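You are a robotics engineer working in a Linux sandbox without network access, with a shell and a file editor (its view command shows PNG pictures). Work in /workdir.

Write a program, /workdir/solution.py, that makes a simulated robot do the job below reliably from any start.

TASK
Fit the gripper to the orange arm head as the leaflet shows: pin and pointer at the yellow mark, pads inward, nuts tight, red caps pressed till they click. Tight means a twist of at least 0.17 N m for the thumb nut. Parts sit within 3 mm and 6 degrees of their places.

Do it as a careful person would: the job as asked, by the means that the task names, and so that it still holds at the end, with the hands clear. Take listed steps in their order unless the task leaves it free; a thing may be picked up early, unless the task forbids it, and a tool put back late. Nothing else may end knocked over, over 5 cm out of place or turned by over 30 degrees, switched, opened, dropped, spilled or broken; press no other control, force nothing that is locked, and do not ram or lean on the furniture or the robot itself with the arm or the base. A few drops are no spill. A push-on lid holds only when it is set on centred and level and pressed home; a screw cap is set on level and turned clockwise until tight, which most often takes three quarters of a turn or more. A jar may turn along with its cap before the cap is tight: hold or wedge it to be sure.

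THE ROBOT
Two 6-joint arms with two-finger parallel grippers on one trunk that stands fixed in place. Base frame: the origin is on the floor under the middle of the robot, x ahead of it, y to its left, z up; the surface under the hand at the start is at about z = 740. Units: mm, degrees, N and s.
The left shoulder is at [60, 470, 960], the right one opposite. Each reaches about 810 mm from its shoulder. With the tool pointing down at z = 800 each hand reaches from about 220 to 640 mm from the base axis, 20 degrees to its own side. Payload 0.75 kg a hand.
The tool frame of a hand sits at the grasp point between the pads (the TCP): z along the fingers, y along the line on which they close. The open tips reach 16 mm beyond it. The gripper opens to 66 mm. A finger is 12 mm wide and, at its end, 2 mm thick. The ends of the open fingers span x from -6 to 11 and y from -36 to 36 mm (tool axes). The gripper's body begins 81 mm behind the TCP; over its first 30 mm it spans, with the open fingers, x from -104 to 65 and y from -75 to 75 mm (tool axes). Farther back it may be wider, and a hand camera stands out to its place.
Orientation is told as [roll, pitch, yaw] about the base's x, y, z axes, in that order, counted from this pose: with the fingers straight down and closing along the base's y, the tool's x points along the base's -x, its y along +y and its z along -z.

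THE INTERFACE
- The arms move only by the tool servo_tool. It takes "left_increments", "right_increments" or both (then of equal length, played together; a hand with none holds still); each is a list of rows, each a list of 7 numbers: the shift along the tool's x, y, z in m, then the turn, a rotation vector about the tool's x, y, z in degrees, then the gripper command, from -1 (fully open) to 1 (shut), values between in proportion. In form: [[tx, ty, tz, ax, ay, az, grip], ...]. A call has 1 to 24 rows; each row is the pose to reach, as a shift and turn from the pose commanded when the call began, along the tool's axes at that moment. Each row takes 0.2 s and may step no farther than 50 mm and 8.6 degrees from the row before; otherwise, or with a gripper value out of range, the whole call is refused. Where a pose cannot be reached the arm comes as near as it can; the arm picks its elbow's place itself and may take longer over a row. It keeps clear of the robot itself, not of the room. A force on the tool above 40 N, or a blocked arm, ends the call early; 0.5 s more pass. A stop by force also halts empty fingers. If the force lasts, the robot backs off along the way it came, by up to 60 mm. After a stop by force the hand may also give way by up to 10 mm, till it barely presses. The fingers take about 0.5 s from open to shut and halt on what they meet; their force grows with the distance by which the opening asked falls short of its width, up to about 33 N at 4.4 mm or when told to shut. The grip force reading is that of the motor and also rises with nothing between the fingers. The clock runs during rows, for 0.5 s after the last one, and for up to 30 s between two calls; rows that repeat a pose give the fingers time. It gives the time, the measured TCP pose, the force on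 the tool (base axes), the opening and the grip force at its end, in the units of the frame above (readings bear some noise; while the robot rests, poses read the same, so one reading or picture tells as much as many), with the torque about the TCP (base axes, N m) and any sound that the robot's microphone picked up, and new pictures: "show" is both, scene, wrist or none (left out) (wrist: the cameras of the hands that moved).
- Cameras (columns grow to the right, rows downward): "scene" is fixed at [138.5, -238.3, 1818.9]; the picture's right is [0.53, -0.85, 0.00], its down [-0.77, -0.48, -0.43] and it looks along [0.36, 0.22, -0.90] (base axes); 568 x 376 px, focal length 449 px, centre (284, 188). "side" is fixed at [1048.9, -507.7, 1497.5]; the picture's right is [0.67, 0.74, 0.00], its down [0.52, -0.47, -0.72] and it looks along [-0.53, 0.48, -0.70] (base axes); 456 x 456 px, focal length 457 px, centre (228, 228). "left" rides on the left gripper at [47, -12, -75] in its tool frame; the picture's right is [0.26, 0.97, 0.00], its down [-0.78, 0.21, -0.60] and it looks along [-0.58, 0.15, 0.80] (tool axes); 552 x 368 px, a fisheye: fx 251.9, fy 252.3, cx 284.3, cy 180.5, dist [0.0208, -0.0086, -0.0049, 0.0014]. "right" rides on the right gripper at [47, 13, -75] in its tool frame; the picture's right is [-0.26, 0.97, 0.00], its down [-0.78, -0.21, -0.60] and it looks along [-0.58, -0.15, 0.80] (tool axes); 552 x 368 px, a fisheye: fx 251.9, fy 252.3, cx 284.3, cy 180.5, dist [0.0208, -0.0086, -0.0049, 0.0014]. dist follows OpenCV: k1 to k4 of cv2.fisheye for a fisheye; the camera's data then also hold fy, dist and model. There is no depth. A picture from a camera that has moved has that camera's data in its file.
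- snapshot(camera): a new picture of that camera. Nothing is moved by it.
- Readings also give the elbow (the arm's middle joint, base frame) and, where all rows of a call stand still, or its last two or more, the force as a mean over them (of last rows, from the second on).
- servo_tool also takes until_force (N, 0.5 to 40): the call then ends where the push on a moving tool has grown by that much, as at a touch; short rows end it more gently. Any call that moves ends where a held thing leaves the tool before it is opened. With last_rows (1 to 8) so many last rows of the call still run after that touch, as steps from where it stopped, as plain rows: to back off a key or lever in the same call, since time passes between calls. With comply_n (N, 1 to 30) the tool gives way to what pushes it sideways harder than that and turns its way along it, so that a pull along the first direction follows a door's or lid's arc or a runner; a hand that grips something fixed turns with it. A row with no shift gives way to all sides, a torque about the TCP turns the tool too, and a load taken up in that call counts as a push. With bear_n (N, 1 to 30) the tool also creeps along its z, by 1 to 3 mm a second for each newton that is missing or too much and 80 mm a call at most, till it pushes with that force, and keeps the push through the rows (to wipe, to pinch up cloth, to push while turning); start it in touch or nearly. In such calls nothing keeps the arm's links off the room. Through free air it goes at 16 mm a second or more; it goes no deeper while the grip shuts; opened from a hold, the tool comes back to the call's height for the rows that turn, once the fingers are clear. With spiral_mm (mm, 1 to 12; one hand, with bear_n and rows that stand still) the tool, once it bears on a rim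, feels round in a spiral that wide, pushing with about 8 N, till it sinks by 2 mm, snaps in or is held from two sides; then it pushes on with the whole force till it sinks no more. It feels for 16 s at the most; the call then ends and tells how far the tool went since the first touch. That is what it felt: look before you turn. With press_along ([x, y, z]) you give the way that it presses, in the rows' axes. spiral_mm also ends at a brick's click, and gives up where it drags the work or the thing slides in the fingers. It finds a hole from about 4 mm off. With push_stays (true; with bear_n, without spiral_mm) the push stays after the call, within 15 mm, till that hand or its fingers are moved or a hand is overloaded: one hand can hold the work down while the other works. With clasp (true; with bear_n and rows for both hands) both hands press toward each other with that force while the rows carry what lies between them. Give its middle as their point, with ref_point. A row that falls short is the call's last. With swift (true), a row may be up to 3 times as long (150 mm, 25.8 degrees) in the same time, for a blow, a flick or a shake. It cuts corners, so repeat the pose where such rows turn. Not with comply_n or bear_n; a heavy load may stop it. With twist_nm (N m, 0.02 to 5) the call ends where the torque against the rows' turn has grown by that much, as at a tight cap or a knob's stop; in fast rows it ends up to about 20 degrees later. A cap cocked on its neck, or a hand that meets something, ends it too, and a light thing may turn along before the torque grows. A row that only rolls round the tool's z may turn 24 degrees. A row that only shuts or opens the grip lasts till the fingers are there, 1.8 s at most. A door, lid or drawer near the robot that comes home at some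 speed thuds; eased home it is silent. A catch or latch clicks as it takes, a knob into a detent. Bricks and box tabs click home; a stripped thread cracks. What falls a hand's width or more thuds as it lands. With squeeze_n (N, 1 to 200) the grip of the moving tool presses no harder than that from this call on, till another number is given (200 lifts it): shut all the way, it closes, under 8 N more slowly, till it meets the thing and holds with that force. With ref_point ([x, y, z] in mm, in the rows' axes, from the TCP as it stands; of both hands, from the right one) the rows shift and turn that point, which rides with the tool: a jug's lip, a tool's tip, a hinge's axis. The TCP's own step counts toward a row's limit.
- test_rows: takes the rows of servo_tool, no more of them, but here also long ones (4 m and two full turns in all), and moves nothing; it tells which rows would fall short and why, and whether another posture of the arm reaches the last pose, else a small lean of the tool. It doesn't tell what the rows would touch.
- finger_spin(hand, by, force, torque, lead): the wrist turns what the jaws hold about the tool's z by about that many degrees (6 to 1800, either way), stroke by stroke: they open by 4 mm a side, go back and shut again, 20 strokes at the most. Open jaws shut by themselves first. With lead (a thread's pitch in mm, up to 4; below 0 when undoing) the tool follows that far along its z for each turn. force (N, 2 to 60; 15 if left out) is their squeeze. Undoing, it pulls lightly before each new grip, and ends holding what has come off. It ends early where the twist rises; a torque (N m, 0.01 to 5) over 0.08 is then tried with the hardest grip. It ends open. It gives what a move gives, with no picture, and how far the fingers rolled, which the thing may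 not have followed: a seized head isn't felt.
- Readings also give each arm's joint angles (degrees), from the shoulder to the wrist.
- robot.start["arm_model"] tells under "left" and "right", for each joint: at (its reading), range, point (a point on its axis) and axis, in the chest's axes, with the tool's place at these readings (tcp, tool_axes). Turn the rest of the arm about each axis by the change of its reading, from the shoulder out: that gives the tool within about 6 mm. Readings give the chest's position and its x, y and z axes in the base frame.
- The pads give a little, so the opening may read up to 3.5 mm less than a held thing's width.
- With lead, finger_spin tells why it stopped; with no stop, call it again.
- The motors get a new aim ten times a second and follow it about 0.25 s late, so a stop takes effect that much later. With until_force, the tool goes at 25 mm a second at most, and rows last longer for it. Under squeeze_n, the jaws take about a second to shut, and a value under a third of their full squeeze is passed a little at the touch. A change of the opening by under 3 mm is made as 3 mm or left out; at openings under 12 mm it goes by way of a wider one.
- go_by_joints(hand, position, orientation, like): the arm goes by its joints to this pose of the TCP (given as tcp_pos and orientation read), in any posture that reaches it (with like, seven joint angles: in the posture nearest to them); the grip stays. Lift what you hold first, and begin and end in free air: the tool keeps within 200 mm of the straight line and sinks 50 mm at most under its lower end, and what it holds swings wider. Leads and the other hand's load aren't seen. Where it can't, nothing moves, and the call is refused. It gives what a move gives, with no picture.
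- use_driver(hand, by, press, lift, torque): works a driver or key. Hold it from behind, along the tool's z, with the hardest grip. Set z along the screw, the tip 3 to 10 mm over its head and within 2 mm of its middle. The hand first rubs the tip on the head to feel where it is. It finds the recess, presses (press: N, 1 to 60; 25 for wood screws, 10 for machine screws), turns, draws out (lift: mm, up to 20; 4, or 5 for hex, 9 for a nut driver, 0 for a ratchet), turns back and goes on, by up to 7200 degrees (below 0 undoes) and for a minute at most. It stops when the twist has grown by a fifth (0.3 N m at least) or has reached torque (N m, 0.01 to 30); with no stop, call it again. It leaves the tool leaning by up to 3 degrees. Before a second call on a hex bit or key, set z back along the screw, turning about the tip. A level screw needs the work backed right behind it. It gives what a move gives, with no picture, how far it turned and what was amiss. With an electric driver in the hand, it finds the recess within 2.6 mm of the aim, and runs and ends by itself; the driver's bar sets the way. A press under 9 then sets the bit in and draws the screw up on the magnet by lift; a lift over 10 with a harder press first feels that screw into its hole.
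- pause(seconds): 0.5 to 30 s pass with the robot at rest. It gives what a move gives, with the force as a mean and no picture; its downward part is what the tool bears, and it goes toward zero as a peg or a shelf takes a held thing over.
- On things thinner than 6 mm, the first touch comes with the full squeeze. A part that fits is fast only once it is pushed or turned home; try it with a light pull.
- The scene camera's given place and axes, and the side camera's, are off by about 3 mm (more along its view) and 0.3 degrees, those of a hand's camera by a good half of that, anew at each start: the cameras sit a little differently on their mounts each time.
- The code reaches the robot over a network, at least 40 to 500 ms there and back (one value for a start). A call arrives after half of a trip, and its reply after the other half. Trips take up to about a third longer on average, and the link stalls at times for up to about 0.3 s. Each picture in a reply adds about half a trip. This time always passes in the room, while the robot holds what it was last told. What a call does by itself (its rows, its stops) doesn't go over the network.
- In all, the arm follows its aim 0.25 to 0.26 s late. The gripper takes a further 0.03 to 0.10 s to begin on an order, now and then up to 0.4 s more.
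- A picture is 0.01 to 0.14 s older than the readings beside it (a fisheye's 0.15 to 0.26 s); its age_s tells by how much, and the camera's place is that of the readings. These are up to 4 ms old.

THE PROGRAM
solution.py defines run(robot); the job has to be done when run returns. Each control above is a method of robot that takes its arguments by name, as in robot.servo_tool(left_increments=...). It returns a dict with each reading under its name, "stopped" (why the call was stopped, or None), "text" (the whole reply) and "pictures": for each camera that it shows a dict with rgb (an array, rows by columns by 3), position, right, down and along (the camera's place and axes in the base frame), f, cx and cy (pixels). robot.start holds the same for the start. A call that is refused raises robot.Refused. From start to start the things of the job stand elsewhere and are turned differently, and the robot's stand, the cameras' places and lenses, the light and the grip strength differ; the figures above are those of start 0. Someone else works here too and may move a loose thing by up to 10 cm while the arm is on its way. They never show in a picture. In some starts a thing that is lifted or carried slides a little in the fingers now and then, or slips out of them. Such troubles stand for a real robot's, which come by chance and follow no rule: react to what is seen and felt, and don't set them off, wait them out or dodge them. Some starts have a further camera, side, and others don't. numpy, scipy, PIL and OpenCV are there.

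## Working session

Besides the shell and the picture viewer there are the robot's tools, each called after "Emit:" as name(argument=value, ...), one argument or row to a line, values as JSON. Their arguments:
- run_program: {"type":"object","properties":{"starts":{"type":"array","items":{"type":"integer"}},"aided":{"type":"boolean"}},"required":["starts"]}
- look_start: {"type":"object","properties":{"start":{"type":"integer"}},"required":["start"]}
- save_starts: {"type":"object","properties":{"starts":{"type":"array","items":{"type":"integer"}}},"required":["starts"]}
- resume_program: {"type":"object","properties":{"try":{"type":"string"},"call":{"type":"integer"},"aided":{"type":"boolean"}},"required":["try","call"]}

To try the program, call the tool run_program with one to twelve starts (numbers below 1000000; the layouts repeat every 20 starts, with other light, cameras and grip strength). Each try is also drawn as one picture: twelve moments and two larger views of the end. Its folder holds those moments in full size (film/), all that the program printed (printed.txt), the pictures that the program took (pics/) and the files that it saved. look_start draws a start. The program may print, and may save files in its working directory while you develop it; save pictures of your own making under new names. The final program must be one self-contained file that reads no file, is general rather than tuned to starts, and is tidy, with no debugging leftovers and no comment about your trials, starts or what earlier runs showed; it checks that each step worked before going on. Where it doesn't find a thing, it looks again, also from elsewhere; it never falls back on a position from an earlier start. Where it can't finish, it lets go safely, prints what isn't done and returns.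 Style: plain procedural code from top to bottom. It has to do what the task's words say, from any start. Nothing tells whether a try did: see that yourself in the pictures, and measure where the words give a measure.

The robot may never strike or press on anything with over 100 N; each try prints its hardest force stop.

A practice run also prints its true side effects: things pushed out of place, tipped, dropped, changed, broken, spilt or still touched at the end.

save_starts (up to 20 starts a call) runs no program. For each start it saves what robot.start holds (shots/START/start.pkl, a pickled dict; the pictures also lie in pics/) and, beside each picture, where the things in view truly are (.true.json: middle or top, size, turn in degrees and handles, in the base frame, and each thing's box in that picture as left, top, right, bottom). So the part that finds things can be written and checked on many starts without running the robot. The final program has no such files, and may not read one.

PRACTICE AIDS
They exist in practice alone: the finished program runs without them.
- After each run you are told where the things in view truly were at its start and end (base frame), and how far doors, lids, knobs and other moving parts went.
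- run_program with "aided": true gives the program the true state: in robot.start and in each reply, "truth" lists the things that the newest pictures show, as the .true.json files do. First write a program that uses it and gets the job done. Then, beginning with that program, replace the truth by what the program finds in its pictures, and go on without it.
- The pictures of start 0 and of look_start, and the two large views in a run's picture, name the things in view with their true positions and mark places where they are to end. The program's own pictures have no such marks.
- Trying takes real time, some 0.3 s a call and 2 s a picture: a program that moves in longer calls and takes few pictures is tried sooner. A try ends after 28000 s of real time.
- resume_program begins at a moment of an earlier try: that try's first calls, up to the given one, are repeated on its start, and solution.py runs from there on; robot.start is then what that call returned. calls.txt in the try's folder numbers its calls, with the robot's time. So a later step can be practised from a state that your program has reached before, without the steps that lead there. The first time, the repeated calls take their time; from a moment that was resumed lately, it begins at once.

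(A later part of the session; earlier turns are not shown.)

Emit:
run_program(
  starts=[80,81,82,83,84,86,87,88,89,90,93,98],
  aided=true,
)

```text
start 80: the program ran to its end; ended at 1612 s after 701 calls; force stops 2, the hardest at 40 N; side effects: none; picture: runs/022_start80/film.png
truly, at the start (base frame, mm): centring ring middle [383.0, 213.0, 752.0], turned -4.0 degrees; index pin middle [349.0, 80.0, 752.0], turned 15.0 degrees; adaptor plate middle [497.0, 274.0, 746.0], turned 117.0 degrees; gripper body middle [695.0, 284.0, 774.0], turned 88.0 degrees; thick washer middle [403.0, -392.0, 744.0], turned 147.0 degrees; gripper finger middle [316.0, -68.0, 767.0], turned 42.0 degrees; thick washer middle [476.0, -186.0, 744.0], turned 58.0 degrees; gripper finger middle [657.0, -334.0, 767.0], turned 176.0 degrees; thumb nut middle [532.0, -152.0, 752.0], turned 5.0 degrees; lock cap middle [569.0, -275.0, 748.0], turned 131.0 degrees; thumb nut middle [484.0, -257.0, 752.0], turned -85.0 degrees; lock cap middle [461.0, -388.0, 748.0], turned -167.0 degrees
truly, at the end (base frame, mm): centring ring middle [490.0, 20.0, 839.0], turned 57.0 degrees; adaptor plate middle [490.0, 20.0, 846.0], turned -90.0 degrees; gripper body middle [490.0, 13.0, 886.0], turned -90.0 degrees; thick washer middle [490.0, 80.0, 864.0], turned 160.0 degrees; gripper finger middle [525.0, 20.0, 927.0], turned -89.0 degrees; thick washer middle [490.0, -40.0, 864.0], turned 102.0 degrees; gripper finger middle [454.0, 20.0, 927.0], turned 90.0 degrees; thumb nut middle [490.0, 80.0, 881.0], turned 53.0 degrees; lock cap middle [447.0, 20.0, 921.0], turned -167.0 degrees; thumb nut middle [490.0, -40.0, 881.0], turned -35.0 degrees; lock cap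 middle [533.0, 19.0, 921.0], turned -133.0 degrees
Trying again: the fingers did not get down to the cap
calls 701 views 104 cpu 203 time 1612.3 settle [0.81 1.05]

start 81: the program ran to its end; ended at 1509 s after 680 calls; force stops 0; side effects: none; picture: runs/022_start81/film.png
truly, at the start (base frame, mm): centring ring middle [350.0, 70.0, 752.0], turned -65.0 degrees; index pin middle [349.0, 145.0, 752.0], turned 88.0 degrees; adaptor plate middle [464.0, 229.0, 746.0], turned 165.0 degrees; gripper body middle [656.0, 268.0, 774.0], turned 23.0 degrees; thick washer middle [341.0, -36.0, 744.0], turned -48.0 degrees; gripper finger middle [597.0, -291.0, 767.0], turned 18.0 degrees; thick washer middle [594.0, -227.0, 744.0], turned -67.0 degrees; gripper finger middle [317.0, -126.0, 767.0], turned -129.0 degrees; thumb nut middle [442.0, -161.0, 752.0], turned -10.0 degrees; lock cap middle [676.0, -173.0, 748.0], turned -147.0 degrees; thumb nut middle [533.0, -182.0, 752.0], turned -175.0 degrees; lock cap middle [426.0, -227.0, 748.0], turned -124.0 degrees
truly, at the end (base frame, mm): centring ring middle [490.0, 20.0, 839.0], turned -3.0 degrees; index pin middle [490.0, -15.0, 838.0], turned 29.0 degrees; adaptor plate middle [490.0, 19.0, 846.0], turned -90.0 degrees; gripper body middle [490.0, 13.0, 886.0], turned -90.0 degrees; thick washer middle [490.0, 80.0, 864.0], turned -34.0 degrees; gripper finger middle [455.0, 20.0, 927.0], turned 90.0 degrees; thick washer middle [490.0, -40.0, 864.0], turned -63.0 degrees; gripper finger middle [525.0, 20.0, 927.0], turned -89.0 degrees; thumb nut middle [490.0, 80.0, 881.0], turned 22.0 degrees; lock cap middle [533.0, 19.0, 921.0], turned 128.0 degrees; thumb nut middle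 [490.0, -40.0, 881.0], turned -168.0 degrees; lock cap middle [447.0, 20.0, 921.0], turned -35.0 degrees
Trying again: the nut is not tight
calls 680 views 96 cpu 171 time 1509.2 settle [0.58 0.9 ]

start 82: the program ran to its end; ended at 1477 s after 729 calls; force stops 0; side effects: none; picture: runs/022_start82/film.png
truly, at the start (base frame, mm): centring ring middle [377.0, 360.0, 752.0], turned -46.0 degrees; index pin middle [380.0, 186.0, 752.0], turned -113.0 degrees; adaptor plate middle [524.0, 230.0, 746.0], turned -147.0 degrees; gripper body middle [730.0, 330.0, 774.0], turned 173.0 degrees; thick washer middle [325.0, 80.0, 744.0], turned 124.0 degrees; gripper finger middle [645.0, -229.0, 767.0], turned -109.0 degrees; thick washer middle [303.0, -219.0, 744.0], turned 72.0 degrees; gripper finger middle [426.0, -150.0, 767.0], turned 129.0 degrees; thumb nut middle [550.0, -155.0, 752.0], turned -77.0 degrees; lock cap middle [479.0, -116.0, 748.0], turned 111.0 degrees; thumb nut middle [344.0, -354.0, 752.0], turned -54.0 degrees; lock cap middle [606.0, -154.0, 748.0], turned -136.0 degrees
truly, at the end (base frame, mm): adaptor plate middle [490.0, 20.0, 846.0], turned -90.0 degrees; gripper body middle [490.0, 12.0, 886.0], turned -90.0 degrees; thick washer middle [490.0, -40.0, 864.0], turned 115.0 degrees; gripper finger middle [525.0, 19.0, 927.0], turned -89.0 degrees; thick washer middle [490.0, 80.0, 864.0], turned 99.0 degrees; gripper finger middle [455.0, 19.0, 927.0], turned 91.0 degrees; thumb nut middle [490.0, -40.0, 881.0], turned -105.0 degrees; lock cap middle [447.0, 20.0, 921.0], turned 49.0 degrees; thumb nut middle [490.0, 80.0, 881.0], turned 8.0 degrees; lock cap middle [533.0, 19.0, 921.0], turned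 167.0 degrees
Trying again: the body is not where it was seen
Trying again: the nut is not between the fingers
calls 729 views 115 cpu 204 time 1477.3 settle [0.82 0.93]

start 83: the program ran to its end; ended at 1433 s after 652 calls; force stops 0; side effects: none; picture: runs/022_start83/film.png
truly, at the start (base frame, mm): centring ring middle [367.0, -91.0, 752.0], turned -111.0 degrees; index pin middle [278.0, 243.0, 752.0], turned 72.0 degrees; adaptor plate middle [367.0, 294.0, 746.0], turned 99.0 degrees; gripper body middle [555.0, 299.0, 774.0], turned 53.0 degrees; thick washer middle [289.0, 78.0, 744.0], turned 173.0 degrees; gripper finger middle [465.0, -230.0, 767.0], turned 150.0 degrees; thick washer middle [245.0, -17.0, 744.0], turned -164.0 degrees; gripper finger middle [578.0, -79.0, 767.0], turned 133.0 degrees; thumb nut middle [455.0, -90.0, 752.0], turned -89.0 degrees; lock cap middle [596.0, -151.0, 748.0], turned -133.0 degrees; thumb nut middle [328.0, -236.0, 752.0], turned -111.0 degrees; lock cap middle [533.0, -277.0, 748.0], turned 77.0 degrees
truly, at the end (base frame, mm): centring ring middle [440.0, 70.0, 839.0], turned -113.0 degrees; index pin middle [440.0, 35.0, 838.0], turned 148.0 degrees; adaptor plate middle [440.0, 70.0, 846.0], turned -90.0 degrees; gripper body middle [440.0, 63.0, 886.0], turned -90.0 degrees; thick washer middle [440.0, 10.0, 864.0], turned 127.0 degrees; gripper finger middle [475.0, 70.0, 927.0], turned -91.0 degrees; thick washer middle [440.0, 130.0, 864.0], turned -165.0 degrees; gripper finger middle [406.0, 70.0, 927.0], turned 90.0 degrees; thumb nut middle [440.0, 10.0, 881.0], turned -130.0 degrees; lock cap middle [397.0, 70.0, 921.0], turned -110.0 degrees; thumb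 nut middle [440.0, 130.0, 881.0], turned -55.0 degrees; lock cap middle [483.0, 70.0, 921.0], turned -162.0 degrees
Trying again: the cap is not where it was seen
calls 652 views 99 cpu 174 time 1433.2 settle [0.71 0.9 ]

start 84: the program ran to its end; ended at 1697 s after 762 calls; force stops 0; side effects: none; picture: runs/022_start84/film.png
truly, at the start (base frame, mm): centring ring middle [453.0, 259.0, 752.0], turned 70.0 degrees; index pin middle [411.0, 215.0, 752.0], turned 142.0 degrees; adaptor plate middle [412.0, 416.0, 746.0], turned 1.0 degrees; gripper body middle [627.0, 242.0, 774.0], turned 86.0 degrees; thick washer middle [288.0, 137.0, 744.0], turned -47.0 degrees; gripper finger middle [631.0, -359.0, 767.0], turned 101.0 degrees; thick washer middle [346.0, -79.0, 744.0], turned 104.0 degrees; gripper finger middle [482.0, -236.0, 767.0], turned -176.0 degrees; thumb nut middle [555.0, -124.0, 752.0], turned -34.0 degrees; lock cap middle [622.0, -163.0, 748.0], turned -42.0 degrees; thumb nut middle [600.0, -211.0, 752.0], turned -39.0 degrees; lock cap middle [509.0, -301.0, 748.0], turned 121.0 degrees
truly, at the end (base frame, mm): centring ring middle [490.0, 20.0, 839.0], turned -3.0 degrees; index pin middle [490.0, -15.0, 838.0], turned 34.0 degrees; adaptor plate middle [490.0, 19.0, 846.0], turned -90.0 degrees; gripper body middle [490.0, 13.0, 886.0], turned -90.0 degrees; thick washer middle [490.0, 80.0, 864.0], turned -129.0 degrees; gripper finger middle [455.0, 20.0, 927.0], turned 90.0 degrees; thick washer middle [490.0, -40.0, 864.0], turned 132.0 degrees; gripper finger middle [525.0, 20.0, 927.0], turned -92.0 degrees; thumb nut middle [490.0, -40.0, 881.0], turned -45.0 degrees; lock cap middle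 [533.0, 20.0, 922.0], turned 83.0 degrees; thumb nut middle [490.0, 80.0, 881.0], turned 4.0 degrees; lock cap middle [447.0, 21.0, 921.0], turned 44.0 degrees
Trying again: the nut is not tight
Trying again: the nut is not tight
Trying again: the finger is not where it was seen
calls 762 views 116 cpu 207 time 1697.3 settle [0.7  0.96]

start 86: the program ran to its end; ended at 1445 s after 661 calls; force stops 1, the hardest at 40 N; side effects: none; picture: runs/022_start86/film.png
truly, at the start (base frame, mm): centring ring middle [307.0, -6.0, 752.0], turned 117.0 degrees; index pin middle [335.0, 66.0, 752.0], turned 174.0 degrees; adaptor plate middle [454.0, 277.0, 746.0], turned 98.0 degrees; gripper body middle [640.0, 255.0, 774.0], turned 21.0 degrees; thick washer middle [682.0, -215.0, 744.0], turned 24.0 degrees; gripper finger middle [580.0, -145.0, 767.0], turned 49.0 degrees; thick washer middle [532.0, -239.0, 744.0], turned 128.0 degrees; gripper finger middle [327.0, -333.0, 767.0], turned 72.0 degrees; thumb nut middle [454.0, -136.0, 752.0], turned -119.0 degrees; lock cap middle [501.0, -144.0, 748.0], turned 8.0 degrees; thumb nut middle [344.0, -108.0, 752.0], turned 113.0 degrees; lock cap middle [680.0, -153.0, 748.0], turned 88.0 degrees; rest pad middle [330.0, -1080.0, 1005.0], turned 90.0 degrees; rest pad middle [400.0, -1080.0, 1005.0], turned 90.0 degrees; pin stand middle [400.0, -1080.0, 972.0], turned 90.0 degrees; guide pin middle [540.0, -1080.0, 1074.0], turned 90.0 degrees
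truly, at the end (base frame, mm): centring ring middle [490.0, 20.0, 839.0], turned 177.0 degrees; index pin middle [490.0, -15.0, 838.0], turned 99.0 degrees; adaptor plate middle [490.0, 20.0, 846.0], turned -90.0 degrees; gripper body middle [489.0, 13.0, 886.0], turned -90.0 degrees; thick washer middle [490.0, 80.0, 864.0], turned 83.0 degrees; gripper finger middle [455.0, 20.0, 927.0], turned 91.0 degrees; thick washer middle [490.0, -40.0, 864.0], turned 126.0 degrees; gripper finger middle [524.0, 20.0, 927.0], turned -89.0 degrees; thumb nut middle [490.0, 80.0, 881.0], turned -69.0 degrees; lock cap middle [532.0, 20.0, 921.0], turned -138.0 degrees; thumb nut middle [490.0, -40.0, 881.0], turned 42.0 degrees; lock cap middle [446.0, 20.0, 921.0], turned 87.0 degrees
Trying again: the washer is not where it was seen
calls 661 views 99 cpu 182 time 1445.3 settle [0.85 1.14]

start 87: the program ran to its end; ended at 900 s after 313 calls; force stops 0; side effects: none; picture: runs/022_start87/film.png
truly, at the start (base frame, mm): centring ring middle [329.0, 116.0, 752.0], turned -101.0 degrees; index pin middle [329.0, 250.0, 752.0], turned -56.0 degrees; adaptor plate middle [420.0, 207.0, 746.0], turned -86.0 degrees; gripper body middle [571.0, 252.0, 774.0], turned -63.0 degrees; thick washer middle [570.0, -177.0, 744.0], turned 66.0 degrees; gripper finger middle [348.0, -308.0, 767.0], turned -2.0 degrees; thick washer middle [388.0, -395.0, 744.0], turned -7.0 degrees; gripper finger middle [407.0, -178.0, 767.0], turned -100.0 degrees; thumb nut middle [472.0, -227.0, 752.0], turned 55.0 degrees; lock cap middle [519.0, -213.0, 748.0], turned -10.0 degrees; thumb nut middle [473.0, -447.0, 752.0], turned -179.0 degrees; lock cap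 middle [573.0, -346.0, 748.0], turned -166.0 degrees
truly, at the end (base frame, mm): centring ring middle [329.0, 116.0, 752.0], turned -101.0 degrees; index pin middle [488.0, -23.0, 839.0], turned 36.0 degrees; adaptor plate middle [420.0, 207.0, 746.0], turned -86.0 degrees; gripper body middle [571.0, 252.0, 774.0], turned -63.0 degrees; thick washer middle [570.0, -177.0, 744.0], turned 66.0 degrees; gripper finger middle [348.0, -308.0, 767.0], turned -2.0 degrees; thick washer middle [388.0, -395.0, 744.0], turned -7.0 degrees; gripper finger middle [407.0, -178.0, 767.0], turned -100.0 degrees; thumb nut middle [472.0, -227.0, 752.0], turned 55.0 degrees; lock cap middle [519.0, -213.0, 748.0], turned -10.0 degrees; thumb nut middle [473.0, -447.0, 752.0], turned -179.0 degrees; lock cap middle [573.0, -346.0, 748.0], turned -166.0 degrees
Trying again: the left arm was stopped: stopped in row 24 (left hand): the held thing left the tool; the commanded pose is now the measured one
Trying again: the pin is not where it was seen
Trying again: the pin was not found
Trying again: the pin is not where it was seen
Not done: pin, ring, plate, body, washer, washer, nut, nut, finger, finger, cap, cap (the pin was not found)
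calls 313 views 86 cpu 427 time 899.8 settle [0.8  0.91]

start 88: the program ran to its end; ended at 1494 s after 738 calls; force stops 1, the hardest at 40 N; side effects: none; picture: runs/022_start88/film.png
truly, at the start (base frame, mm): centring ring middle [350.0, 133.0, 752.0], turned -173.0 degrees; index pin middle [443.0, 319.0, 752.0], turned 132.0 degrees; adaptor plate middle [402.0, 214.0, 746.0], turned -11.0 degrees; gripper body middle [639.0, 214.0, 774.0], turned -150.0 degrees; thick washer middle [298.0, -166.0, 744.0], turned -85.0 degrees; gripper finger middle [311.0, -19.0, 767.0], turned -58.0 degrees; thick washer middle [647.0, -293.0, 744.0], turned 33.0 degrees; gripper finger middle [425.0, -298.0, 767.0], turned 86.0 degrees; thumb nut middle [530.0, -196.0, 752.0], turned 142.0 degrees; lock cap middle [505.0, -149.0, 748.0], turned 79.0 degrees; thumb nut middle [426.0, -151.0, 752.0], turned -36.0 degrees; lock cap middle [591.0, -220.0, 748.0], turned -56.0 degrees
truly, at the end (base frame, mm): centring ring middle [490.0, 20.0, 839.0], turned -117.0 degrees; index pin middle [490.0, -15.0, 838.0], turned 37.0 degrees; adaptor plate middle [490.0, 20.0, 846.0], turned -90.0 degrees; gripper body middle [490.0, 12.0, 886.0], turned -90.0 degrees; thick washer middle [490.0, -40.0, 864.0], turned -10.0 degrees; gripper finger middle [525.0, 19.0, 927.0], turned -89.0 degrees; thick washer middle [490.0, 80.0, 864.0], turned 103.0 degrees; gripper finger middle [456.0, 19.0, 927.0], turned 90.0 degrees; thumb nut middle [490.0, 80.0, 881.0], turned -167.0 degrees; lock cap middle [533.0, 19.0, 921.0], turned -76.0 degrees; thumb nut middle [490.0, -40.0, 881.0], turned 11.0 degrees; lock cap middle [447.0, 19.0, 921.0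], turned -11.0 degrees
Trying again: the washer is not where it was seen
Trying again: the fingers did not get down to the nut
Trying again: the left arm was stopped: stopped in row 5 (left hand): the force on the tool passed its limit at 40 N (the readings are from after the stop); the commanded pose is now the measured one
calls 738 views 103 cpu 192 time 1494.4 settle [1.05 1.15]

start 89: the program ran to its end; ended at 1465 s after 732 calls; force stops 0; side effects: none; picture: runs/022_start89/film.png
truly, at the start (base frame, mm): centring ring middle [362.0, 353.0, 752.0], turned -158.0 degrees; index pin middle [325.0, 113.0, 752.0], turned 87.0 degrees; adaptor plate middle [413.0, 224.0, 746.0], turned 161.0 degrees; gripper body middle [621.0, 264.0, 774.0], turned -29.0 degrees; thick washer middle [537.0, -358.0, 744.0], turned 107.0 degrees; gripper finger middle [557.0, -154.0, 767.0], turned -159.0 degrees; thick washer middle [367.0, -351.0, 744.0], turned -50.0 degrees; gripper finger middle [651.0, -194.0, 767.0], turned 139.0 degrees; thumb nut middle [351.0, -77.0, 752.0], turned -93.0 degrees; lock cap middle [625.0, -139.0, 748.0], turned -90.0 degrees; thumb nut middle [411.0, -212.0, 752.0], turned -117.0 degrees; lock cap middle [611.0, -303.0, 748.0], turned -108.0 degrees
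truly, at the end (base frame, mm): centring ring middle [490.0, 20.0, 839.0], turned 87.0 degrees; index pin middle [490.0, -15.0, 838.0], turned 167.0 degrees; adaptor plate middle [490.0, 20.0, 846.0], turned -90.0 degrees; gripper body middle [489.0, 13.0, 886.0], turned -90.0 degrees; thick washer middle [490.0, -40.0, 864.0], turned -179.0 degrees; gripper finger middle [524.0, 20.0, 927.0], turned -87.0 degrees; thick washer middle [490.0, 80.0, 864.0], turned 9.0 degrees; gripper finger middle [455.0, 20.0, 927.0], turned 89.0 degrees; thumb nut middle [490.0, -40.0, 881.0], turned -168.0 degrees; lock cap middle [532.0, 20.0, 921.0], turned -159.0 degrees; thumb nut middle [490.0, 80.0, 881.0], turned -64.0 degrees; lock cap middle [446.0, 20.0, 921.0], turned -137.0 degrees
Trying again: the finger is not where it was seen
calls 732 views 103 cpu 185 time 1465.0 settle [0.96 1.2 ]

start 90: the program ran to its end; ended at 1570 s after 743 calls; force stops 0; side effects: none; picture: runs/022_start90/film.png
truly, at the start (base frame, mm): centring ring middle [348.0, -6.0, 752.0], turned 175.0 degrees; index pin middle [304.0, 156.0, 752.0], turned -84.0 degrees; adaptor plate middle [411.0, 225.0, 746.0], turned 166.0 degrees; gripper body middle [692.0, 219.0, 774.0], turned 168.0 degrees; thick washer middle [361.0, -362.0, 744.0], turned -147.0 degrees; gripper finger middle [367.0, -285.0, 767.0], turned -159.0 degrees; thick washer middle [390.0, -233.0, 744.0], turned -79.0 degrees; gripper finger middle [502.0, -334.0, 767.0], turned -28.0 degrees; thumb nut middle [380.0, -160.0, 752.0], turned 170.0 degrees; lock cap middle [532.0, -179.0, 748.0], turned 51.0 degrees; thumb nut middle [549.0, -271.0, 752.0], turned 67.0 degrees; lock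 cap middle [444.0, -191.0, 748.0], turned -30.0 degrees
truly, at the end (base frame, mm): centring ring middle [490.0, 20.0, 839.0], turned 173.0 degrees; index pin middle [490.0, -15.0, 838.0], turned 17.0 degrees; adaptor plate middle [490.0, 20.0, 846.0], turned -90.0 degrees; gripper body middle [490.0, 14.0, 886.0], turned -90.0 degrees; thick washer middle [490.0, -40.0, 864.0], turned -28.0 degrees; gripper finger middle [454.0, 21.0, 927.0], turned 91.0 degrees; thick washer middle [490.0, 80.0, 864.0], turned -22.0 degrees; gripper finger middle [524.0, 21.0, 927.0], turned -89.0 degrees; thumb nut middle [490.0, -40.0, 881.0], turned 102.0 degrees; lock cap middle [533.0, 21.0, 921.0], turned -80.0 degrees; thumb nut middle [490.0, 80.0, 881.0], turned 149.0 degrees; lock cap middle [447.0, 21.0, 921.0], turned -120.0 degrees
Trying again: the ring is not where it was seen
Trying again: the right hand has no clear way
calls 743 views 106 cpu 202 time 1569.6 settle [0.93 1.06]

start 93: the program ran to its end; ended at 1054 s after 389 calls; force stops 0; side effects: none; picture: runs/022_start93/film.png
truly, at the start (base frame, mm): centring ring middle [394.0, -70.0, 752.0], turned -128.0 degrees; index pin middle [349.0, 59.0, 752.0], turned -78.0 degrees; adaptor plate middle [442.0, 193.0, 746.0], turned 97.0 degrees; gripper body middle [632.0, 242.0, 774.0], turned 31.0 degrees; thick washer middle [717.0, -223.0, 744.0], turned 172.0 degrees; gripper finger middle [373.0, -320.0, 767.0], turned -33.0 degrees; thick washer middle [415.0, -204.0, 744.0], turned -172.0 degrees; gripper finger middle [564.0, -197.0, 767.0], turned -141.0 degrees; thumb nut middle [469.0, -200.0, 752.0], turned 77.0 degrees; lock cap middle [549.0, -253.0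, 748.0], turned 2.0 degrees; thumb nut middle [526.0, -316.0, 752.0], turned 126.0 degrees; lock cap middle [692.0, -283.0, 748.0], turned 37.0 degrees
truly, at the end (base frame, mm): centring ring middle [394.0, -70.0, 752.0], turned -128.0 degrees; index pin middle [531.0, -60.0, 846.0], turned 94.0 degrees; adaptor plate middle [442.0, 193.0, 746.0], turned 97.0 degrees; gripper body middle [632.0, 242.0, 774.0], turned 31.0 degrees; thick washer middle [717.0, -223.0, 744.0], turned 172.0 degrees; gripper finger middle [373.0, -320.0, 767.0], turned -33.0 degrees; thick washer middle [415.0, -204.0, 744.0], turned -172.0 degrees; gripper finger middle [564.0, -197.0, 767.0], turned -141.0 degrees; thumb nut middle [469.0, -200.0, 752.0], turned 77.0 degrees; lock cap middle [549.0, -253.0, 748.0], turned 2.0 degrees; thumb nut middle [526.0, -316.0, 752.0], turned 126.0 degrees; lock cap middle [692.0, -283.0, 748.0], turned 37.0 degrees
Trying again: the pin does not show in its seat
Trying again: the pin was not found
Trying again: the pin is not where it was seen
Trying again: the pin is not where it was seen
Not done: pin, ring, plate, body, washer, washer, nut, nut, finger, finger, cap, cap (the pin was not found)
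calls 389 views 96 cpu 446 time 1053.5 settle [1.31 1.17]

start 98: the program ran to its end; ended at 369 s after 193 calls; force stops 0; side effects: none; picture: runs/022_start98/film.png
truly, at the start (base frame, mm): centring ring middle [399.0, -36.0, 752.0], turned 119.0 degrees; index pin middle [366.0, 91.0, 752.0], turned -111.0 degrees; adaptor plate middle [453.0, 246.0, 746.0], turned 127.0 degrees; gripper body middle [651.0, 137.0, 774.0], turned 19.0 degrees; thick washer middle [425.0, -310.0, 744.0], turned -38.0 degrees; gripper finger middle [682.0, -397.0, 767.0], turned 8.0 degrees; thick washer middle [594.0, -286.0, 744.0], turned -147.0 degrees; gripper finger middle [395.0, -254.0, 767.0], turned 76.0 degrees; thumb nut middle [472.0, -200.0, 752.0], turned -130.0 degrees; lock cap middle [534.0, -324.0, 748.0], turned -127.0 degrees; thumb nut middle [618.0, -358.0, 752.0], turned -54.0 degrees; lock cap middle [556.0, -474.0, 748.0], turned 12.0 degrees
truly, at the end (base frame, mm): centring ring middle [540.0, -80.0, 839.0], turned 118.0 degrees; index pin middle [540.0, -115.0, 838.0], turned 161.0 degrees; adaptor plate middle [540.0, -80.0, 846.0], turned -90.0 degrees; gripper body middle [651.0, 137.0, 774.0], turned 19.0 degrees; thick washer middle [425.0, -310.0, 744.0], turned -38.0 degrees; gripper finger middle [682.0, -397.0, 767.0], turned 8.0 degrees; thick washer middle [594.0, -286.0, 744.0], turned -147.0 degrees; gripper finger middle [395.0, -254.0, 767.0], turned 76.0 degrees; thumb nut middle [472.0, -200.0, 752.0], turned -130.0 degrees; lock cap middle [534.0, -324.0, 748.0], turned -127.0 degrees; thumb nut middle [618.0, -358.0, 752.0], turned -54.0 degrees; lock cap middle [556.0, -474.0, 748.0],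 turned 12.0 degrees
Trying again: the left arm was stopped: stopped in row 14 (left hand): the held thing left the tool; the commanded pose is now the measured one
Trying again: no hand can take and fit the body
Trying again: no hand can take and fit the body
Trying again: no hand can take and fit the body
Trying again: no hand can take and fit the body
Not done: body, washer, washer, nut, nut, finger, finger, cap, cap (no hand can take and fit the body)
calls 193 views 43 cpu 117 time 368.6 settle [1.27 1.05]
```

```bash
cd /workdir; for s in 87 93 98; do echo "== $s"; grep -v "sight_head\|note_parts\|measure_head" runs/022_start$s/log.txt | cut -c1-170 | head -48 | tail -n +2; done | head -150
```

```text
== 87
 60 choose ==== pin <326.6 252.6 739.9 y0.0 t0.0> left lean38 cost2.2  t135
 65 part v18 0.82 [-0.3  0.7 -0.2  0.  -0.   0. ]
 72 load v19 f0.79 (tight 0.53 wide 0.79) [-1.9  1.1  2.  -0.2  3.6  0. ] w10.3 t3.5 TRUE 329 249 781 y-57 t1
 74   [st] stopped in row 24 (left hand): the held thing left the tool; the commanded pose is now the measured one
 74   [heard] thud
74 Trying again: the left arm was stopped: stopped in row 24 (left hand): the held thing left the tool; the commanded pose is now the measured one
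 119 choose ==== pin <258.6 -589.2 740.0 y0.0 t0.0> right lean16 cost1.4  t312
 122 part v33 0.37 [-1.  12.2 -0.1 -0.  -0.   0. ]
122 Trying again: the pin is not where it was seen
213 Trying again: the pin was not found
 216 choose ==== pin <257.0 -537.1 740.0 y-0.0 t0.0> right lean-36 cost2.1  t609
 220 part v60 0.18 [-0.2  9.2 -0.   0.   0.  -0. ]
220 Trying again: the pin is not where it was seen
311 Not done: pin, ring, plate, body, washer, washer, nut, nut, finger, finger, cap, cap (the pin was not found)
313 calls 313 views 86 cpu 427 time 899.8 settle [0.8  0.91]
== 93
 57 choose ==== pin <344.1 61.4 739.9 y0.0 t0.0> right lean-36 cost2.7  t129
 62 part v18 0.76 [ 2.8  0.8  0.  -0.   0.   0. ]
 73 load v19 f0.94 (tight 0.94 wide 0.94) [ 0.9  1.   0.5  0.  -0.   0. ] w10.4 t0.3 TRUE 348 58 778 y-78 t3
 78 load v20 f1.00 (tight 0.77 wide 1.00) [-0.6 -0.4  2.4  0.3 11.4  0.2] w10.4 t11.5 TRUE 544 -64 861 y161 t2
 82 load v21 f0.98 (tight 0.98 wide 0.97) [0.2 0.3 0.1 0.  0.  0. ] w10.4 t0.6 TRUE 538 -64 861 y161 t12
 83 lower 17.5 () -> 16.5 xy[-0.3 -0.3]
 84 lower 12.5 (2.5,) -> 11.8 xy[-0.1 -0.2]
 85 lower 10.3 (4,) -> 11.6 xy[-2.1  0.4]
 85 enter False TRUE 539 -65 852 y160 t13
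 86 lower 9.9 (0,) -> 14.4 xy[-1.  -2.2]
 87 load v22 f0.99 (tight 0.99 wide 1.00) [-0.2 -0.4  0.2  0.   0.   0. ] w10.4 t0.8 TRUE 541 -63 866 y160 t13
 89 lower 17.5 () -> 16.7 xy[ 0.5 -1. ]
 90 lower 16.2 () -> 16.6 xy[0.6 1. ]
 91 lower 16.1 () -> 16.9 xy[-0.  -0.4]
 92 lower 12.5 (2.5,) -> 11.7 xy[0.4 0.2]
 93 lower 10.2 (4,) -> 10.9 xy[-2.1 -0.5]
 93 enter False TRUE 539 -65 852 y160 t15
 94 lower 10.6 (0,) -> 13.3 xy[-0.9 -0.8]
 95 load v23 f0.96 (tight 0.96 wide 1.00) [-0.  -0.1  0.3  0.   0.   0. ] w10.4 t1.3 TRUE 540 -64 865 y160 t15
 98 lower 17.5 () -> 11.6 xy[0.4 0.6]
 99 lower 12.5 (2.5,) -> 17.2 xy[0.6 0.3]
 100 lower 15.7 (4,) -> 12.0 xy[1.3 3.8]
 100 enter False TRUE 534 -68 853 y159 t16
 101 lower 9.5 (0,) -> 13.4 xy[ 0.3 -0.7]
 104 load v24 f0.97 (tight 0.97 wide 1.00) [-0.1 -0.   0.2  0.   0.   0. ] w10.4 t0.6 TRUE 539 -63 867 y159 t16
 107 lower 17.5 () -> 16.1 xy[0.5 0.4]
 108 lower 12.5 (2.5,) -> 10.4 xy[-2.1 -0.2]
 109 lower 8.9 (4,) -> 9.8 xy[-3.1 -0.2]
 109 enter True TRUE 540 -65 851 y157 t23
 110 lower 0.8 (2,) -> 6.5 xy[-8.1 -0.2]
 111 lower -1.0 (np.int64(2),) -> 4.1 xy[-10.7  -0.3]
 112 lower -1.0 (np.int64(2),) -> 4.0 xy[-10.5  -0.4]
 113 lower -1.0 (np.int64(4),) -> 3.6 xy[-10.3  -0.5]
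 114 lower -1.0 (np.int64(6),) -> 3.2 xy[-10.2  -0.2]
 115 lower -1.0 (np.int64(8),) -> 3.1 xy[-10.1  -0.3]
 116 lower 3.1 (0,) -> 12.3 xy[-6.3 -3.2]
 117 lower 9.2 (0,) -> 9.7 xy[ 0.2 -0.7]
 120 load v25 f0.70 (tight 0.70 wide 0.80) [ 0.5 -1.8  0.2  0.   0.   0. ] w10.5 t0.3 TRUE 537 -64 865 y154 t35
 122 lower 17.5 () -> 19.6 xy[-1.7  1.8]
 123 lower 17.5 () -> 17.1 xy[ 0.5 -0.1]
 124 lower 12.5 (2.5,) -> 9.6 xy[1.  1.8]
 124 enter True TRUE 531 -67 853 y152 t36
 125 lower 0.6 (2,) -> 6.3 xy[-4.7 -1.5]
 126 lower -1.0 (np.int64(2),) -> 4.2 xy[-6.4 -1. ]
 127 lower -1.0 (np.int64(2),) -> 3.7 xy[-5.8 -0.5]
 128 lower -1.0 (np.int64(4),) -> 1.9 xy[-5.2 -0.2]
 129 lower -1.0 (np.int64(4),) -> -0.4 xy[-4.2  1.6]
== 98
 57 choose ==== pin <362.2 89.5 739.9 y0.0 t0.0> right lean24 cost1.5  t119
 62 part v18 0.95 [-0.5 -0.8 -0.1  0.   0.   0. ]
 71 load v19 f0.91 (tight 0.91 wide 0.91) [-1.3  0.3 -0.6 -0.   0.   0. ] w10.6 t0.3 TRUE 367 89 781 y-111 t0
 77 load v20 f0.73 (tight 0.73 wide 0.76) [ 1.1 -0.2  0.6  0.   0.  -0. ] w10.6 t0.2 TRUE 539 -112 859 y161 t1
 79 lower 17.5 () -> 13.3 xy[-0.5 -1.1]
 80 lower 12.5 (2.5,) -> 8.2 xy[-0.4 -1. ]
 80 enter True TRUE 540 -115 846 y161 t1
 81 lower -0.8 (2,) -> 0.9 xy[-0. -0.]
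 82 lower 0.9 (0,) -> 1.2 xy[-0.1 -0.2]
 85 locate v21 0.79 [0.1 0.1 0.5] e [0.79 0.78 0.23 0.27] c [0.81 0.82 0.63 0.62] TRUE 540 -115 838 y161 t0
 88 choose ==== ring <394.6 -38.2 739.8 y0.0 t0.0> right lean16 cost0.6  t168
 91 part v23 0.89 [ 0.9 -0.2 -0.6  0.  -0.   0. ]
 98 load v24 f0.85 (tight 0.85 wide 0.81) [ 0.4  0.2  0.4 -0.   0.   0. ] w26.2 t0.3 TRUE 399 -36 782 y119 t1
 102 load v25 f0.92 (tight 0.92 wide 0.88) [ 0.3  0.1 -0.6 -0.   0.1  0. ] w26.2 t0.4 TRUE 539 -80 859 y118 t1
 103 lower 16.5 () -> 17.4 xy[-0.2  0.8]
 104 lower 11.5 (2.5,) -> 7.2 xy[-0.2  0.1]
 104 enter True TRUE 540 -80 847 y118 t1
 105 lower -1.0 (2,) -> 0.9 xy[0.5 0. ]
 106 lower 0.9 (0,) -> 1.2 xy[0.2 0. ]
 109 locate v26 0.97 [-0.  -0.  -1.3] e [0.97 0.96 0.37 0.33] c [0.8  0.81 0.68 0.63] TRUE 540 -80 839 y118 t0
 114 choose ==== plate <450.8 245.1 740.2 y127.1 t0.0> left lean0 cost7.5 RELAY<430.0 140.0 740.0 y-120.0 t0.0> t213
 117 part v28 0.93 [ 0.   0.2 -0.3 -0.  -0.   0. ]
 125 load v29 f0.89 (tight 0.89 wide 0.90) [-0.3  0.8 -0.1 -0.   0.1  0. ] w49.6 t0.1 TRUE 453 246 774 y127 t0
 126   [st] stopped in row 14 (left hand): the held thing left the tool; the commanded pose is now the measured one
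126 Trying again: the left arm was stopped: stopped in row 14 (left hand): the held thing left the tool; the commanded pose is now the measured one
 138 choose ==== plate <444.0 207.7 740.3 y167.5 t0.0> left lean-12 cost7.6 RELAY<430.0 140.0 740.0 y-120.0 t0.0> t266
 142 part v34 0.93 [ 0.1  0.5 -0.2 -0.  -0.   0. ]
 151 load v35 f0.94 (tight 0.94 wide 0.94) [ 0.3  0.8 -0.2  0.   0.   0. ] w49.6 t0.4 TRUE 445 209 775 y168 t0
 153 load v36 f0.96 (tight 0.96 wide 0.96) [-0. -0. -0.  0. -0.  0.] w49.6 t0.3 TRUE 431 142 765 y-120 t0
 156 lower 6.0 () -> 5.8 xy[0.9 0.4]
 157 lower -1.0 (1.5,) -> 0.2 xy[0.7 0.4]
 164 choose ==== plate <429.0 139.3 740.4 y-120.0 t0.0> right lean44 cost4.2  t313
 167 part v38 0.87 [-0.7  0.5  0.4 -0.   0.  -0.1]
 173 load v39 f0.87 (tight 0.87 wide 0.88) [ 0.3  0.3 -0.2 -0.2  0.1 -0.2] w49.6 t0.2 TRUE 433 140 772 y-120 t0
 179 load v40 f0.89 (tight 0.89 wide 0.89) [ 0.1 -0.   0.  -0.   0.   0. ] w49.6 t0.3 TRUE 539 -78 888 y-90 t0
 180 lower 40.0 () -> 38.9 xy[ 0.3 -1. ]
 181 lower 35.0 (2.5,) -> 32.2 xy[ 1.4 -0.4]
 181 enter True TRUE 539 -80 878 y-90 t1
 182 lower 23.2 (2,) -> 21.5 xy[1.6 0. ]
 183 lower 12.5 (np.int64(2),) -> 10.3 xy[1.5 0.4]
 184 lower 1.3 (np.int64(2),) -> 1.4 xy[1.6 0.2]
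 185 lower 1.4 (0,) -> 1.2 xy[1.4 0.4]
 188 locate v41 0.56 [ 0.1 -0.1  0.2] e [0.91 0.92 0.31 0.2 ] c [0.34 0.34 0.34 0.33] TRUE 540 -80 846 y-90 t0
 191 locate v42 0.93 [ 0.1 -0.  -0.2] e [0.93 0.92 0.92 0.92] c [0.83 0.83 0.83 0.83] TRUE 540 -80 846 y-90 t0
191 Trying again: no hand can take and fit the body
191 Trying again: no hand can take and fit the body
191 Trying again: no hand can take and fit the body
```

```bash
cd /workdir && for s in 80 81 82 83 84 86 88 89 90; do echo "== $s"; grep -E -B3 -A1 "\[st\]|\[short\]|not tight|no clear|not between" runs/022_start$s/log.txt | grep -v measure_head | cut -c1-150; done
```

```text
== 80
 633 locate v93 0.87 [-0.  -0.6 -0. ] e [0.87] c [0.96] TRUE 443 -23 848 y-18 t0
 633 choose ==== cap <442.6 -24.4 839.5 y-0.1 t0.0> left lean79 cost23.7  t1463
 639   [st] stopped in row 2 (left hand): the force on the tool passed its limit at 40 N (the readings are from after the 
 640 locate v94 0.87 [1.  0.1 0.1] e [0.87] c [0.92] TRUE 443 -23 848 y-18 t0
 643   [st] stopped in row 2 (left hand): the force on the tool passed its limit at 40 N (the readings are from after the 
646 Trying again: the fingers did not get down to the cap
== 81
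 376 turn 136 Mz0.19 w23.1 TRUE 490 -40 881 y-164 t0
 380 locate v58 0.80 [0.1 0.2 0.2] e [0.8  0.8  0.81] c [0.98 0.98 0.98] TRUE 490 -40 881 y-164 t0
380 Trying again: the nut is not tight
 380 longest_stroke left 64 lean 31
== 82
 419 note_parts v68 nu0.82(343,-353) ca0.63(606,-156) fi0.56(652,-233)
 419 choose ==== nut <343.6 -353.6 739.8 y0.0 t0.0> right lean-12 cost4.3 RELAY<330.0 -80.0 740.0 y0.0 t0.0> t836
 423 part v69 0.88 [ 0.5 -0.1 -0.2  0.  -0.   0. ]
 429   [st] stopped in row 6 (right hand): the held thing left the tool; the commanded pose is now the measured one
430 Trying again: the nut is not between the fingers
 441 note_parts v71 
== 83
 430 turn 176 Mz0.10 w23.0 TRUE 440 130 882 y163 t0
 434 turn 176 Mz0.11 w23.2 TRUE 440 130 881 y-12 t0
 438 turn 176 Mz0.35 w22.4 TRUE 440 130 881 y-54 t0
 442   [st] stopped in row 15 (left hand): the held thing left the tool; the commanded pose is now the measured one
 442 turn 176 Mz-0.08 w0.0 TRUE 440 130 881 y-54 t0
== 84
 347 turn 136 Mz0.12 w23.0 TRUE 490 -40 883 y-114 t0
 355 locate v63 0.86 [ 0.1 -0.1  0.5] e [0.86 0.87 0.88] c [0.96 0.96 0.96] TRUE 490 -40 883 y-115 t0
355 Trying again: the nut is not tight
 355 longest_stroke left 40 lean 31
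--
 539 turn 160 Mz0.19 w23.1 TRUE 490 80 881 y6 t0
 543 locate v76 0.84 [ 0.2  0.  -0.2] e [0.84 0.83 0.86] c [0.83 0.83 0.83] TRUE 490 80 881 y6 t0
543 Trying again: the nut is not tight
 543 longest_stroke left 160 lean 16
== 86
 596 locate v89 0.85 [-1.2  0.2 -0. ] e [0.85] c [0.97] TRUE 442 -24 848 y-22 t0
 596 choose ==== cap <445.0 -24.4 839.8 y-0.2 t0.0> left lean79 cost23.0  t1320
 602   [st] stopped in row 2 (left hand): the force on the tool passed its limit at 40 N (the readings are from after the 
== 88
 538 turn 176 Mz0.12 w23.0 TRUE 490 80 881 y-130 t0
 544 turn 176 Mz0.36 w23.0 TRUE 490 80 881 y-164 t0
 548 turn 176 Mz0.17 w19.1 TRUE 490 80 881 y-165 t0
 552   [st] stopped in row 24 (left hand): the held thing left the tool; the commanded pose is now the measured one
 552 turn 176 Mz-0.08 w0.0 TRUE 490 80 881 y-166 t0
--
 655 locate v90 0.74 [ 1.4 -0.3  0. ] e [0.74] c [0.94] TRUE 443 -22 848 y48 t0
 666 load v91 f0.84 (tight 0.55 wide 0.84) [-1.1  0.7  3.8  0.1  1.2  0.1] w16.8 t2.5 TRUE 447 -17 855 y49 t1
 667   [st] stopped in row 5 (left hand): the force on the tool passed its limit at 40 N (the readings are from after the 
667 Trying again: the left arm was stopped: stopped in row 5 (left hand): the force on the tool passed its limit at 40 N (the readings are from after 
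== 89
== 90
 544 turn 176 Mz0.16 w23.2 TRUE 490 80 881 y152 t0
 548 turn 176 Mz0.17 w23.2 TRUE 490 80 881 y151 t0
 552 turn 176 Mz0.22 w23.2 TRUE 490 80 881 y150 t0
 556   [st] stopped in row 17 (left hand): the held thing left the tool; the commanded pose is now the measured one
 556 turn 176 Mz-0.07 w0.0 TRUE 490 80 881 y150 t0
 562   [st] stopped in row 17 (left hand): the held thing left the tool; the commanded pose is now the measured one
 562 turn 176 Mz-0.02 w0.0 TRUE 490 80 881 y149 t0
--
 571 choose ==== finger <502.7 -328.9 740.0 y-28.5 t0.0> right lean50 cost4.8  t1235
 576 part v78 0.85 [-0.2  0.8 -0.8  0.   0.   0.3]
 585 load v79 f0.78 (tight 0.78 wide 0.79) [ 0.2  0.5 -0.   0.1 -0.  -0.2] w12.1 t1.0 TRUE 498 -334 789 y-28 t1
585 Trying again: the right hand has no clear way
 587 load v80 f0.76 (tight 0.76 wide 0.75) [ 0.1  0.  -0.   0.1 -0.  -0.1] w12.1 t0.5 TRUE 429 -145 790 y-30 t1
```

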